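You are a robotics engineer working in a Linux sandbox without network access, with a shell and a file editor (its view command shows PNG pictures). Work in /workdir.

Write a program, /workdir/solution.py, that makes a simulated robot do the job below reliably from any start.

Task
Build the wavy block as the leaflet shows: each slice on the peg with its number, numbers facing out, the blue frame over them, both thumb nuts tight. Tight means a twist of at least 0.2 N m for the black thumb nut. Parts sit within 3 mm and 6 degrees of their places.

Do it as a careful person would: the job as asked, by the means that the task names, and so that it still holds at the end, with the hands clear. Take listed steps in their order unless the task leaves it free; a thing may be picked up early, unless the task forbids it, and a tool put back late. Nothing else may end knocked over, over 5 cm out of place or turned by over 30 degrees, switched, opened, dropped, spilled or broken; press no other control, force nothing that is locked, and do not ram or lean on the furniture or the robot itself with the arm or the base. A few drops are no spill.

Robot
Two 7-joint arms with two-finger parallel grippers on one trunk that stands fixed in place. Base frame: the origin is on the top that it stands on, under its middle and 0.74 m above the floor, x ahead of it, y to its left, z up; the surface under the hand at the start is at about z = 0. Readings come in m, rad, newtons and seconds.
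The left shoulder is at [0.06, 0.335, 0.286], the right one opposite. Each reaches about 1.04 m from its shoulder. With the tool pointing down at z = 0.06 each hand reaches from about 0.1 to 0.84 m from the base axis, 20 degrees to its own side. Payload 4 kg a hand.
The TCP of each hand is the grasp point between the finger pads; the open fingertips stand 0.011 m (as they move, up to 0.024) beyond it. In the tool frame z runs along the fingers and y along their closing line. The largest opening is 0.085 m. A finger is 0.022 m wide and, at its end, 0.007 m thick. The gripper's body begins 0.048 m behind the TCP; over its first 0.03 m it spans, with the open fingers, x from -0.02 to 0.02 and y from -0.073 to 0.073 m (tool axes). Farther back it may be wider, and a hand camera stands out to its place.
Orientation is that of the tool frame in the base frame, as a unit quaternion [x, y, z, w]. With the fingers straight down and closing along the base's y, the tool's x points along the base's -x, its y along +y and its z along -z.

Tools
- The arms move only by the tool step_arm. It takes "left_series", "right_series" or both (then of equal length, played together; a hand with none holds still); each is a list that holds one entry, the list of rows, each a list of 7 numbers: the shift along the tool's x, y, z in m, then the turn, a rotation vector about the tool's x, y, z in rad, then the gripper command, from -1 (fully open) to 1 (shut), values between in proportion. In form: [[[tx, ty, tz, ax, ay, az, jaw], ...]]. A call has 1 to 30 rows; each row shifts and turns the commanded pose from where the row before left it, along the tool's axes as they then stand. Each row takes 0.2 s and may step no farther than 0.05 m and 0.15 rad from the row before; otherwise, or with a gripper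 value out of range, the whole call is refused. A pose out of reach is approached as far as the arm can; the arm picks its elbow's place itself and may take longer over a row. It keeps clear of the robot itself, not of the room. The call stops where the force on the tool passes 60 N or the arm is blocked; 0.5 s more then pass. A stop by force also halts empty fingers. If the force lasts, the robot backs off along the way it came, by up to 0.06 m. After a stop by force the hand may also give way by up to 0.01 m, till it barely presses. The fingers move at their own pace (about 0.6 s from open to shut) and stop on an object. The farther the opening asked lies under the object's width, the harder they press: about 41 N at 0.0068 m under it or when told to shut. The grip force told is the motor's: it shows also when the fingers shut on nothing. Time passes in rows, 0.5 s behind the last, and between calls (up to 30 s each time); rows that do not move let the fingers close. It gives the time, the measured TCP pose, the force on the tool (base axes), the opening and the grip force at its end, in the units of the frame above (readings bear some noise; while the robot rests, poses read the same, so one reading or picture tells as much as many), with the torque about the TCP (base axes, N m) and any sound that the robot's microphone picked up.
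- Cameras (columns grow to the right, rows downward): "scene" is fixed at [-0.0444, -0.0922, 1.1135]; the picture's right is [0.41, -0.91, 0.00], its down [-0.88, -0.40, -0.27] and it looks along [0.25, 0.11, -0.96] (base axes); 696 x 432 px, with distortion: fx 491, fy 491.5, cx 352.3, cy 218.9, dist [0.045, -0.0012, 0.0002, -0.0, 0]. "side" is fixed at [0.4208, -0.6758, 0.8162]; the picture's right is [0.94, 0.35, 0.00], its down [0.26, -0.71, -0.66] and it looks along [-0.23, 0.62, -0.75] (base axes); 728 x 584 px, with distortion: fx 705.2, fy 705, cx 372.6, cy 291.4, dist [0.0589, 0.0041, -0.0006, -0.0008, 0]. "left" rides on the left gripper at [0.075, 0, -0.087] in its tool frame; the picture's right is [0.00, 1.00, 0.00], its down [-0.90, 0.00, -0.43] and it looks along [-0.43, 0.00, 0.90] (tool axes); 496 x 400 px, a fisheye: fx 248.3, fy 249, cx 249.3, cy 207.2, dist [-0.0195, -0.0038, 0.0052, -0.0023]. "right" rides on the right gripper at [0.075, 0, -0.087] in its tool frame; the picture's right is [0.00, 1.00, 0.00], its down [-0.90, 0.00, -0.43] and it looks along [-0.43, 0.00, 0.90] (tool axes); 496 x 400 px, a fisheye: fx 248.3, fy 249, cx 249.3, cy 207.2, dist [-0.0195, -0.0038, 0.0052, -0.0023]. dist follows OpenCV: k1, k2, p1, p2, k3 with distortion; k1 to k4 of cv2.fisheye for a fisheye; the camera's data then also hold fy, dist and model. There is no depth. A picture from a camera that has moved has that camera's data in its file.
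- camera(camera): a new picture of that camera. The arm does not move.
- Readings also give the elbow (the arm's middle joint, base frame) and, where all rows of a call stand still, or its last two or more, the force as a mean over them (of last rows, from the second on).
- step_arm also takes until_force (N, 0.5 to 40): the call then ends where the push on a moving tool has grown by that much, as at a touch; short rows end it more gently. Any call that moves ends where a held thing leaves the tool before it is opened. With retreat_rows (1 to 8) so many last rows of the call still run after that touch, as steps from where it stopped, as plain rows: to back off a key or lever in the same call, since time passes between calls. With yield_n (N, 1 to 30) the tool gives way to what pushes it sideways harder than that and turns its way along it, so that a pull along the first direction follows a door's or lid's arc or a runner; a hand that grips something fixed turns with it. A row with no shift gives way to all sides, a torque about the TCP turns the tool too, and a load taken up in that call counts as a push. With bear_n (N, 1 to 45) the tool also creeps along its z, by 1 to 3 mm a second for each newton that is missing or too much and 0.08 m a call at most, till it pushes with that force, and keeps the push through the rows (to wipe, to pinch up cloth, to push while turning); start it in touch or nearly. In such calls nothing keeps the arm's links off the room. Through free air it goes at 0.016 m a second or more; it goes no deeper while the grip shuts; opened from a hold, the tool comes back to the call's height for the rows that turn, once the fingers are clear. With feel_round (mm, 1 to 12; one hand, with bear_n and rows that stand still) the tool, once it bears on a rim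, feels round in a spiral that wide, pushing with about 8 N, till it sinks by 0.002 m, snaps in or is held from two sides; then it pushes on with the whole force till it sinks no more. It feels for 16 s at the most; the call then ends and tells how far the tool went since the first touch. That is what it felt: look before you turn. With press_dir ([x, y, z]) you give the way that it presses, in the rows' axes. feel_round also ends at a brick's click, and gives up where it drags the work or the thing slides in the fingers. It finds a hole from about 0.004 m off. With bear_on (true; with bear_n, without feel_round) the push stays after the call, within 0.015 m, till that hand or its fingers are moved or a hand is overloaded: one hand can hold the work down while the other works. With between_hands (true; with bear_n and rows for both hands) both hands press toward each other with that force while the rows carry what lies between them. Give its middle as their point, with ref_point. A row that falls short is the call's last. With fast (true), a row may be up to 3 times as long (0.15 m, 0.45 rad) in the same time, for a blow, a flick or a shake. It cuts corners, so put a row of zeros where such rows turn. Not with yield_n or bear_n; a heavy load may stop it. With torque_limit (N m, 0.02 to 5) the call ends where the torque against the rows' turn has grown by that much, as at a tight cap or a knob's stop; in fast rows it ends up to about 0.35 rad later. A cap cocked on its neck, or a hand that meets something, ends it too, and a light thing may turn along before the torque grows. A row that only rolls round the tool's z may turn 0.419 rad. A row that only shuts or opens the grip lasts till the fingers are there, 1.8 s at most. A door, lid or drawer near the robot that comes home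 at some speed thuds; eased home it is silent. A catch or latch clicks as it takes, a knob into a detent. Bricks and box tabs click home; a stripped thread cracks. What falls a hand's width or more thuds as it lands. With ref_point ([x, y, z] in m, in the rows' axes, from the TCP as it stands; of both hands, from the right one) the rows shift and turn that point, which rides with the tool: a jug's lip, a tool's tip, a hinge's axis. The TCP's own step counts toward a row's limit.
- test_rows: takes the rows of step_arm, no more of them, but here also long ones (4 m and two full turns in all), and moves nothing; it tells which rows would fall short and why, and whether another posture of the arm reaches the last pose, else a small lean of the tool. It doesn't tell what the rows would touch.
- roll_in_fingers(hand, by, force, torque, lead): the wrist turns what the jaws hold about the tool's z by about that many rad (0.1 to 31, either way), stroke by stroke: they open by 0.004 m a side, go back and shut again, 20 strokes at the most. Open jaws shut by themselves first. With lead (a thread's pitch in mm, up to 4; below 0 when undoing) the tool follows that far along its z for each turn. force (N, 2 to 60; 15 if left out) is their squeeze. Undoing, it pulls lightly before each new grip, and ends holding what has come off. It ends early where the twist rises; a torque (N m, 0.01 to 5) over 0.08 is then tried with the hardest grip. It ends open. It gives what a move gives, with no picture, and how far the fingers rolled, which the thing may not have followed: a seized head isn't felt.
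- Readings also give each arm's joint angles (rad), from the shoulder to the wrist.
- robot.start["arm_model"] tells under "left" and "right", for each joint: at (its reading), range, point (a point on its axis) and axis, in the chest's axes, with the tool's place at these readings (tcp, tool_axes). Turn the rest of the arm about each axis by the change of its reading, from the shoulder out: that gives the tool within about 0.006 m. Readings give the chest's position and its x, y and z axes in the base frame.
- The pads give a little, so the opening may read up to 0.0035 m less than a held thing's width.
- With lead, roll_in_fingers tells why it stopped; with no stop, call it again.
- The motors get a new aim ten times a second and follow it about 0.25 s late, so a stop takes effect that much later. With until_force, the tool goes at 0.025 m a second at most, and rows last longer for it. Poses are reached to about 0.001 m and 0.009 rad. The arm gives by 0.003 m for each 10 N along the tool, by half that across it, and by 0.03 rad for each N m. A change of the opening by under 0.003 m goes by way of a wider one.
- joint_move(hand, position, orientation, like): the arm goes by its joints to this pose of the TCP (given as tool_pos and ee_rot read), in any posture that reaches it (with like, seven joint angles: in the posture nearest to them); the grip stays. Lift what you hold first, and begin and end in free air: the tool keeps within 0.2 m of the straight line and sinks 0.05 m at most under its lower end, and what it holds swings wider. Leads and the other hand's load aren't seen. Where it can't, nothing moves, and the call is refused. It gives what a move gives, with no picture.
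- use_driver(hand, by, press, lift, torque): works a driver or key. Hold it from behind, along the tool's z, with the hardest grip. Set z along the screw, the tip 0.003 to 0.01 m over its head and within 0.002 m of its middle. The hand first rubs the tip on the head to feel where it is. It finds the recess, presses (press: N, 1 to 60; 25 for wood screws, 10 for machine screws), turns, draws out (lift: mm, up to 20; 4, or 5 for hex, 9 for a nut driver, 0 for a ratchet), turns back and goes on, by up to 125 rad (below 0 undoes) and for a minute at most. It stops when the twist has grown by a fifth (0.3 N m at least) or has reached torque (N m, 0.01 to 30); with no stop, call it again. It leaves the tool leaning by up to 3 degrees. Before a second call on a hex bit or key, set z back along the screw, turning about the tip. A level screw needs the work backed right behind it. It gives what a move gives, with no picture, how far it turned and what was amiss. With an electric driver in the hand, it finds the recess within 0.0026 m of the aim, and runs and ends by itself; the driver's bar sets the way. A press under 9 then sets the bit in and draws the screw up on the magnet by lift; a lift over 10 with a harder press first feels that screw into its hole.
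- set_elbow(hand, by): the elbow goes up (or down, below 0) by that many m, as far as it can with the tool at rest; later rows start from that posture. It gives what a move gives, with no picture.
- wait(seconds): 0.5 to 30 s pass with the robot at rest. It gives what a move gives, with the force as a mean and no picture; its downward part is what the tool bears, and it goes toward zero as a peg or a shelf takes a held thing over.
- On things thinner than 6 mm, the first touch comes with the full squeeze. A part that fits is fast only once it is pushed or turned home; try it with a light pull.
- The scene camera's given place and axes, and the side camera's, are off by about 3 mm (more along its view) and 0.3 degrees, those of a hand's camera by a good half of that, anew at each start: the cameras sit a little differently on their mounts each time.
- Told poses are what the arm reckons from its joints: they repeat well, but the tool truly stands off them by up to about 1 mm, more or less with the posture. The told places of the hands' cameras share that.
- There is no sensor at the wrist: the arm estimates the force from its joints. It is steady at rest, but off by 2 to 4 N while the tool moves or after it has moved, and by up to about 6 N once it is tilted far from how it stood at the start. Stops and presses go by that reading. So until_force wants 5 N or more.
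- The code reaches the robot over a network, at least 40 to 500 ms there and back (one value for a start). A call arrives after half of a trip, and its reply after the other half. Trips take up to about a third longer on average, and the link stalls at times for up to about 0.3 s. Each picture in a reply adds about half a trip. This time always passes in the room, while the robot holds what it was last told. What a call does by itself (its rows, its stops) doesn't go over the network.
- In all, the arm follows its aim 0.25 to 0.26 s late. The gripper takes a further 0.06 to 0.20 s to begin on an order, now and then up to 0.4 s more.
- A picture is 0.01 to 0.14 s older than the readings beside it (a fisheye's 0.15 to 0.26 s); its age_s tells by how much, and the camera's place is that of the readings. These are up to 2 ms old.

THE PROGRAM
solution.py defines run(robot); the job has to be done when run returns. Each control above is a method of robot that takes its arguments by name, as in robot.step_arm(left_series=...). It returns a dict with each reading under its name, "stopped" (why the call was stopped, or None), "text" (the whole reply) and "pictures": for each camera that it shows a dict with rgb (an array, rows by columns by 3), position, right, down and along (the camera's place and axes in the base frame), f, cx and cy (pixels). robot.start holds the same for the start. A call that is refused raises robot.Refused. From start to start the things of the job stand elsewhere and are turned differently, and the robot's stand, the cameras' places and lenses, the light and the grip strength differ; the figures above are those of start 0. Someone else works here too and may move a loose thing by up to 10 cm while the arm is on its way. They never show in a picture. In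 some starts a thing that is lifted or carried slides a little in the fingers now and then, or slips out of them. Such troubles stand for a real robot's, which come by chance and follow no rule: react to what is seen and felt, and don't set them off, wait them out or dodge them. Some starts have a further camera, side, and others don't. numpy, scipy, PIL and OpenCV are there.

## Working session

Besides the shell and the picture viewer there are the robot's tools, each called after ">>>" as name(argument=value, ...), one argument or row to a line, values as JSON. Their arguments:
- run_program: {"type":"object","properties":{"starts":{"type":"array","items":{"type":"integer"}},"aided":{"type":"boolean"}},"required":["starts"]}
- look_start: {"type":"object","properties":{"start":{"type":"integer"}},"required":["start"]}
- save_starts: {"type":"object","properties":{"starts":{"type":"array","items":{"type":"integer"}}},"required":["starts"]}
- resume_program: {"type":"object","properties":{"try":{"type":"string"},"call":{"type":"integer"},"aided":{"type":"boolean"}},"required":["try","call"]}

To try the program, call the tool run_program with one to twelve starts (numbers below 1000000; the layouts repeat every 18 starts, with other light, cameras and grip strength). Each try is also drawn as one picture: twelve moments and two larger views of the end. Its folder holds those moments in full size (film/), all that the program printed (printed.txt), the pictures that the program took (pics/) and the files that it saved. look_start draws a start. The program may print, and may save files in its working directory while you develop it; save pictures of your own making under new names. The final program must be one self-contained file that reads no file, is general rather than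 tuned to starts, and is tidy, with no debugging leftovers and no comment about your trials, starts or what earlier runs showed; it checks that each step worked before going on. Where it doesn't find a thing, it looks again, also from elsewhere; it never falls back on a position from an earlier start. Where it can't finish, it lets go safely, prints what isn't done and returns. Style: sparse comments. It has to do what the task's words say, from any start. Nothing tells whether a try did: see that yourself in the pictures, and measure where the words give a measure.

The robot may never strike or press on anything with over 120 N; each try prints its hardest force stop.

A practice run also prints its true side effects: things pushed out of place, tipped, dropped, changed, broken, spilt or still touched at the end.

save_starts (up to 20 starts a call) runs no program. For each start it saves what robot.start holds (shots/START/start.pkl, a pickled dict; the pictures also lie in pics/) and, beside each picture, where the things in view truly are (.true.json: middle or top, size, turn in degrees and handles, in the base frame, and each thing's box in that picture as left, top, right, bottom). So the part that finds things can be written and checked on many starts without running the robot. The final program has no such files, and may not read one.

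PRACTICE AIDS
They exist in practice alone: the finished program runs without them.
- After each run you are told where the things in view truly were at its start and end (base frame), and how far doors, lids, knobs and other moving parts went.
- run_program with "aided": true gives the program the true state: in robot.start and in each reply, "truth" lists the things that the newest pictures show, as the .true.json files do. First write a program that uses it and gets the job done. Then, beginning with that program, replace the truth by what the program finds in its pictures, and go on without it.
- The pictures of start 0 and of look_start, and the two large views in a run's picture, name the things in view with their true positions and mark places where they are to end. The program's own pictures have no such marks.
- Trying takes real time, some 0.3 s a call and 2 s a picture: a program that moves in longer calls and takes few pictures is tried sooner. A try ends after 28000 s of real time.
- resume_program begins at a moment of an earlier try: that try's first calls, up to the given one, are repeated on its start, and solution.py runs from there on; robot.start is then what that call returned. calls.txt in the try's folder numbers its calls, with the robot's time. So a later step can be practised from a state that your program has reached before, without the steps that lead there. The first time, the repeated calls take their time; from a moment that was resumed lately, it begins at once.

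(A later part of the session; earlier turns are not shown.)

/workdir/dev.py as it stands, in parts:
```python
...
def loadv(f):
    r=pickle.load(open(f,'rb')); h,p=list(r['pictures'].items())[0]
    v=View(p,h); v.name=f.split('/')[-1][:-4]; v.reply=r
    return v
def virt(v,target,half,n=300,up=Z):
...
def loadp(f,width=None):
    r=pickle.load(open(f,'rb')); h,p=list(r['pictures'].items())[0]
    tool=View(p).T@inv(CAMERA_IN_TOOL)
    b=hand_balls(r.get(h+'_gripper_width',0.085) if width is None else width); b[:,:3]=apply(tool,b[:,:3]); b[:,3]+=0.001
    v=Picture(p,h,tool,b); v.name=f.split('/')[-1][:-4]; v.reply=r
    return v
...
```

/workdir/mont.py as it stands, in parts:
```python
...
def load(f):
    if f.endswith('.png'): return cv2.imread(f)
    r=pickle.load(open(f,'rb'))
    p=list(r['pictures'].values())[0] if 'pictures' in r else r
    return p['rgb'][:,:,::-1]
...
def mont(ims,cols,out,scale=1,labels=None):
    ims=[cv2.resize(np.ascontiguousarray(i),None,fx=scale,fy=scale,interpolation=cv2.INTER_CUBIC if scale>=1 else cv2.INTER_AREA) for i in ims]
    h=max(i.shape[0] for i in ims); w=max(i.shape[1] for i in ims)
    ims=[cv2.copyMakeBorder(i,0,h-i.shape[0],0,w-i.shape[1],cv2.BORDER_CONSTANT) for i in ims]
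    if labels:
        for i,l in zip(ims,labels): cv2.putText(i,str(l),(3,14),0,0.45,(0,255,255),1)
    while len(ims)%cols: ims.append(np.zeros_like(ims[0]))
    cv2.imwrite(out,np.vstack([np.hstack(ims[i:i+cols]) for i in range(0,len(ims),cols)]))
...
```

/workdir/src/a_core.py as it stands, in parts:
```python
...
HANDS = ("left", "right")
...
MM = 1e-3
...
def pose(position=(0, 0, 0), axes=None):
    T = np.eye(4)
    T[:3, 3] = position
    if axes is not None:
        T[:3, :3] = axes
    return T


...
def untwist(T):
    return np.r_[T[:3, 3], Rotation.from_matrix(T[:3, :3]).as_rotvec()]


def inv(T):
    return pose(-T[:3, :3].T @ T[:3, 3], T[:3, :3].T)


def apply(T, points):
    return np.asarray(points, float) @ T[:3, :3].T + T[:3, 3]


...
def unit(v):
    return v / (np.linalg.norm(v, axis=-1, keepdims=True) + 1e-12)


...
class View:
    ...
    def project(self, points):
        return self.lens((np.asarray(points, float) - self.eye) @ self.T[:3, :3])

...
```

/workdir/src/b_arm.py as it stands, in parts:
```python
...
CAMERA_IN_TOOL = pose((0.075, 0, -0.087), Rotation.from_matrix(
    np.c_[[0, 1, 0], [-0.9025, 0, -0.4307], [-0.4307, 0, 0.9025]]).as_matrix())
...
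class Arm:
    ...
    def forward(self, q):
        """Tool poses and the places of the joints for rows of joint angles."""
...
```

View /workdir/v/a.png

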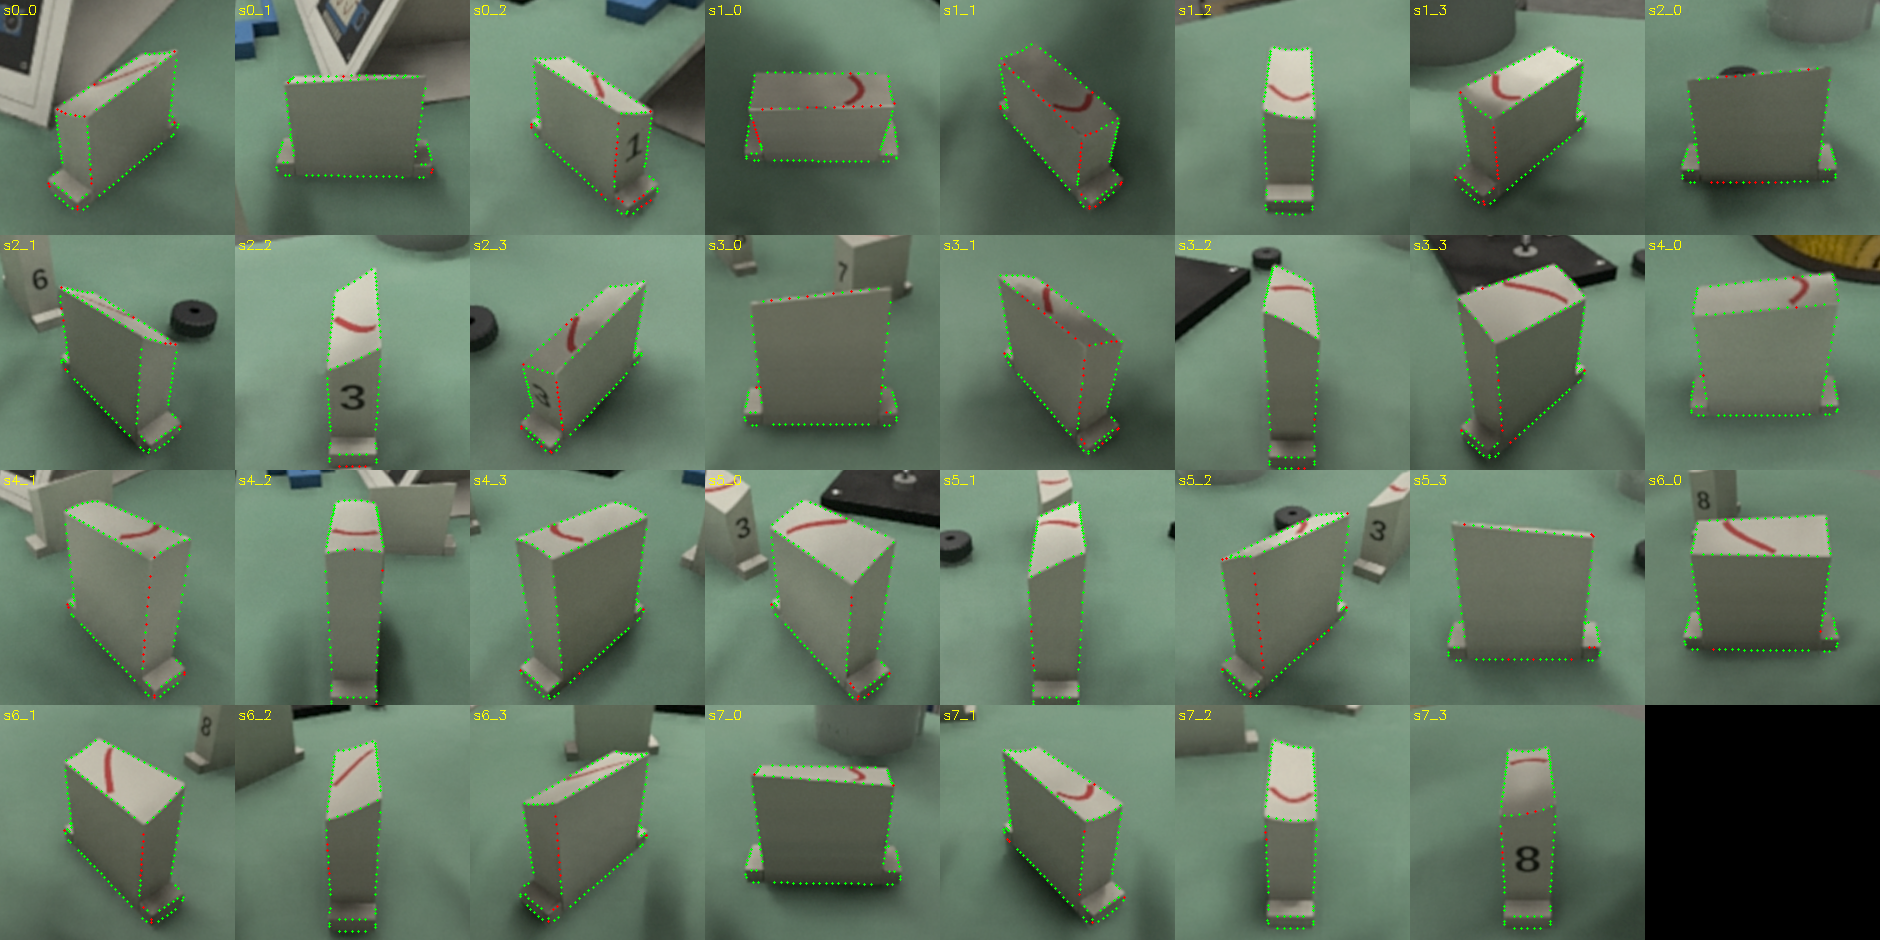

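```bash
cd /workdir; cat > t6.py <<'EOF'
exec(open('dev.py').read())
SP,H,Ts,VT=pickle.load(open('ba2.pkl','rb'))
tops=[];fronts=[];lab=[];pts=[]
for i in range(8):
    V=[loadp(f) for f in sorted(glob.glob(f'runs/004_start0/s{i}_*.pkl'),key=nat)]
    for v,T in zip(V,VT[i]): v.T=T
    gx=np.arange(-9.25,9.3,0.125); gy=np.arange(26,-26.01,-0.125)
    hf,hb=[np.polyval(np.polyfit([-9,0,9],h,2),gx) for h in H[i]]
    P=np.stack(np.broadcast_arrays(gx[None],gy[:,None],hf[None]+(hb-hf)[None]*(gy[:,None]+26)/52),-1)*MM
    n=unit(np.array([-(H[i][:,2]-H[i][:,0]).mean()/18,0,1]))
    sc=[unit(apply(inv(Ts[i]),v.eye)-[0,0,.05])@n for v in V]; v=V[int(np.argmax(sc))]
    uv=v.project(apply(Ts[i],P)).astype(np.float32); im=cv2.remap(v.rgb,uv[...,0],uv[...,1],cv2.INTER_CUBIC); tops.append(im[:,:,::-1])
    red=np.clip((im[...,0].astype(float)-im[...,1])/(im[...,0]+1.)-0.15,0,1)
    for k in range(12,len(gx)-12,8): pts.append((gx[k]+(i-3.5)*18.6,(red[:,k]@gy)/red[:,k].sum()))
    gz=np.arange(52,-0.01,-0.125)
    P=np.stack(np.broadcast_arrays(gx[None],-26.,gz[:,None]),-1)*MM
    sc=[unit(apply(inv(Ts[i]),v.eye)-[0,-.026,.025])@-Y for v in V]; v=V[int(np.argmax(sc))]
    uv=v.project(apply(Ts[i],P)).astype(np.float32); im=cv2.remap(v.rgb,uv[...,0],uv[...,1],cv2.INTER_CUBIC); fronts.append(im[:,:,::-1])
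    g=im.mean(2)[(gz<39)&(gz>12)][:,12:-12]; m=g<np.median(g)*0.7; yy,xx=np.nonzero(m); z=gz[(gz<39)&(gz>12)][yy]; x=gx[12:-12][xx]
    print(i+1,x.min(),x.max(),z.min(),z.max())
mont(tops+fronts,8,'v/a.png')
pts=np.array(pts)
from scipy.optimize import least_squares
best=min((least_squares(lambda p:p[0]*np.sin(2*np.pi*pts[:,0]/p[1]+p[2])+p[3]-pts[:,1],[14,60,ph,0]) for ph in range(6)),key=lambda r:r.cost); print(best.x,np.std(best.fun))
PP,FP,st=pickle.load(open('ba1.pkl','rb'))
EOF
python3 t6.py
```

```text
1 -3.0 5.25 21.75 34.625
2 -5.625 2.5 20.125 32.875
3 -4.5 4.125 23.125 35.75
4 -6.0 3.375 21.0 33.75
5 -4.0 4.25 22.25 34.125
6 -3.375 5.25 22.125 34.875
7 -4.0 4.0 21.375 34.25
8 -4.375 4.375 23.125 36.0/workdir/t6.py:14: RuntimeWarning: invalid value encountered in scalar divide
  for k in range(12,len(gx)-12,8): pts.append((gx[k]+(i-3.5)*18.6,(red[:,k]@gy)/red[:,k].sum()))
Traceback (most recent call last):
  File "/workdir/t6.py", line 24, in <module>
    best=min((least_squares(lambda p:p[0]*np.sin(2*np.pi*pts[:,0]/p[1]+p[2])+p[3]-pts[:,1],[14,60,ph,0]) for ph in range(6)),key=lambda r:r.cost); print(best.x,np.std(best.fun))
  File "/workdir/t6.py", line 24, in <genexpr>
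    best=min((least_squares(lambda p:p[0]*np.sin(2*np.pi*pts[:,0]/p[1]+p[2])+p[3]-pts[:,1],[14,60,ph,0]) for ph in range(6)),key=lambda r:r.cost); print(best.x,np.std(best.fun))
              ~~~~~~~~~~~~~^^^^^^^^^^^^^^^^^^^^^^^^^^^^^^^^^^^^^^^^^^^^^^^^^^^^^^^^^^^^^^^^^^^^^^^^^^^^^
ValueError: Residuals are not finite in the initial point.
```

View /workdir/v/a.png

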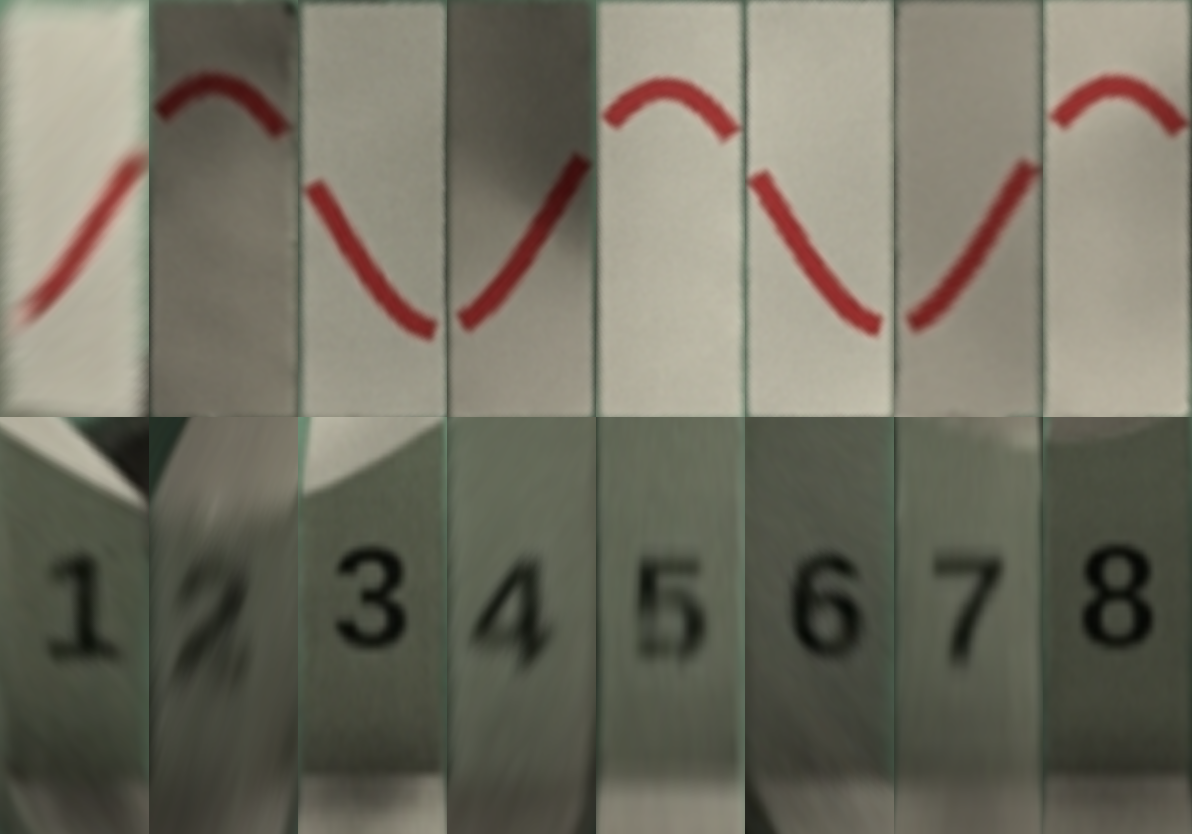

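```bash
cd /workdir; sed -i 's/    for k in range(12,len(gx)-12,8): pts/    for k in range(20,len(gx)-20,8): pts/' t6.py; python3 t6.py | tail -1; cat > t7.py <<'EOF'
exec(open('dev.py').read())
D={'left':[],'right':[]};F={'left':[],'right':[]}
s0=pickle.load(open('shots/0/start.pkl','rb'))
for f in glob.glob('runs/004_start0/s*.pkl'):
    v=loadv(f); h=v.hand; r=v.reply
    T=pose(r[h+'_tool_pos'],Rotation.from_quat(r[h+'_ee_rot']).as_matrix())
    D[h].append(untwist(inv(T)@v.T@inv(CAMERA_IN_TOOL))*1000)
    F[h].append(untwist(inv(T)@Arm(s0['arm_model'][h],np.array(s0['chest position'])).forward(r[h+'_joint angles'])[0][0])*1000)
for h in D: print(h,np.mean(D[h],0),np.std(D[h],0),'fk',np.mean(F[h],0),np.std(F[h],0))
print(pickle.load(open(f,'rb'))['text'][:300])
for st in range(0,18,3):
    s=pickle.load(open(f'shots/{st}/start.pkl','rb'))
    for h in HANDS:
        T=pose(s[h+'_tool_pos'],Rotation.from_quat(s[h+'_ee_rot']).as_matrix())
        print(st,h,untwist(inv(T)@View(s['pictures'][h]).T@inv(CAMERA_IN_TOOL))*1000)
ims=[]
for st in (2,6,8,14,15,17):
    s=pickle.load(open(f'shots/{st}/start.pkl','rb'))
    row=[]
    for c in ('scene','left'):
        rgb=s['pictures'][c]['rgb']; L=np.log(cv2.GaussianBlur(rgb.astype(np.float32),(0,0),0.8)+6)
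        g=L[...,1]-(L[...,0]+L[...,2])/2
        row.append(cv2.applyColorMap(np.uint8(np.clip((g+0.1)/0.45,0,1)*255),cv2.COLORMAP_TURBO)[:400])
    ims.append(np.hstack(row))
mont(ims,2,'v/a.png',0.8)
PP,FP,st=pickle.load(open('ba1.pkl','rb'))
ims=[]
for n,tg,hf in [('003_start0/nut_0',[.199,.213,.008],.025),('003_start0/plate_26',[.199,.213,.008],.025),('002_start0/plate_2',[.199,.213,.008],.025),('004_start0/s2_1',[.176,-.241,.008],.025),('004_start0/s5_2',[.176,-.241,.008],.025),('003_start0/plate_26',[.29,.174,.03],.03),('002_start0/plate_2',[.29,.174,.03],.03),('003_start0/frame_22',[.29,.174,.03],.03),('002_start0/plate_1',[.29,.174,.03],.03),('003_start0/frame_23',[.298,.051,.016],.02)]:
    v=loadv(f'runs/{n}.pkl'); 
    if v.hand=='left': v.T=v.T@st['he']
    im,proj=virt(v,tg,hf,330)
    im=(255*(im/255.)**0.7).astype(np.uint8)
    if tg[2]==0.03:
        for z in range(0,50,5): cv2.circle(im,tuple(np.int32(proj(apply(st['Tp'],[-.11414,0,z*MM])))),1 if z%10 else 2,(0,0,255),-1)
    ims.append(im)
mont(ims,5,'v/b.png')
EOF
python3 t7.py
```

```text
[15.136  56.1123  0.601   0.0739] 0.2920014286869022
left [-0.1431 -0.0242 -0.8486  0.0351  1.1164 -0.092 ] [0.5406 0.4481 0.277  1.0874 1.1394 0.9423] fk [-0.1173 -0.0562  0.2073 -0.0482 -0.0733 -0.0493] [0.3187 0.3519 0.2075 0.8462 1.2555 1.1451]
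right [ 0.232  -0.058  -0.4559  0.1395  1.2363  0.1157] [0.7029 0.8322 0.4207 1.4478 1.404  0.8437] fk [-0.0361 -0.0874  0.0861  0.2335 -0.1068  0.3728] [0.3797 0.3159 0.304  1.1246 1.0869 1.1223]
taken
0 left [ 0.5821 -0.2317 -0.9018  1.6367  0.6612  0.5397]
0 right [-0.9796 -0.4917 -0.4824  0.8017  0.2266  1.2662]
3 left [ 0.3377  0.4731 -0.6672  1.1849  2.4481  0.317 ]
3 right [-0.1165 -1.2247 -0.0005  1.3444  0.6595  0.103 ]
6 left [-0.5052  0.2796 -1.1908 -1.5497 -1.2086  0.0583]
6 right [ 0.9531  0.2682 -0.4402 -0.6357 -0.5372  0.1848]
9 left [-0.1364 -0.2297 -0.7594  1.6521  1.8781  0.4867]
9 right [ 1.4364 -0.2189 -0.0856  0.9605  3.5659  1.8066]
12 left [ 0.0274 -0.4728 -0.9764 -0.6936  0.3148 -0.891 ]
12 right [ 0.2195  1.2183 -0.0808  0.1383  0.224   0.5853]
15 left [ 0.4479 -0.4977 -0.8586 -1.7816  0.537   0.3698]
15 right [-0.7466  0.4834 -0.5394  0.1301 -0.5361 -0.2625]
```

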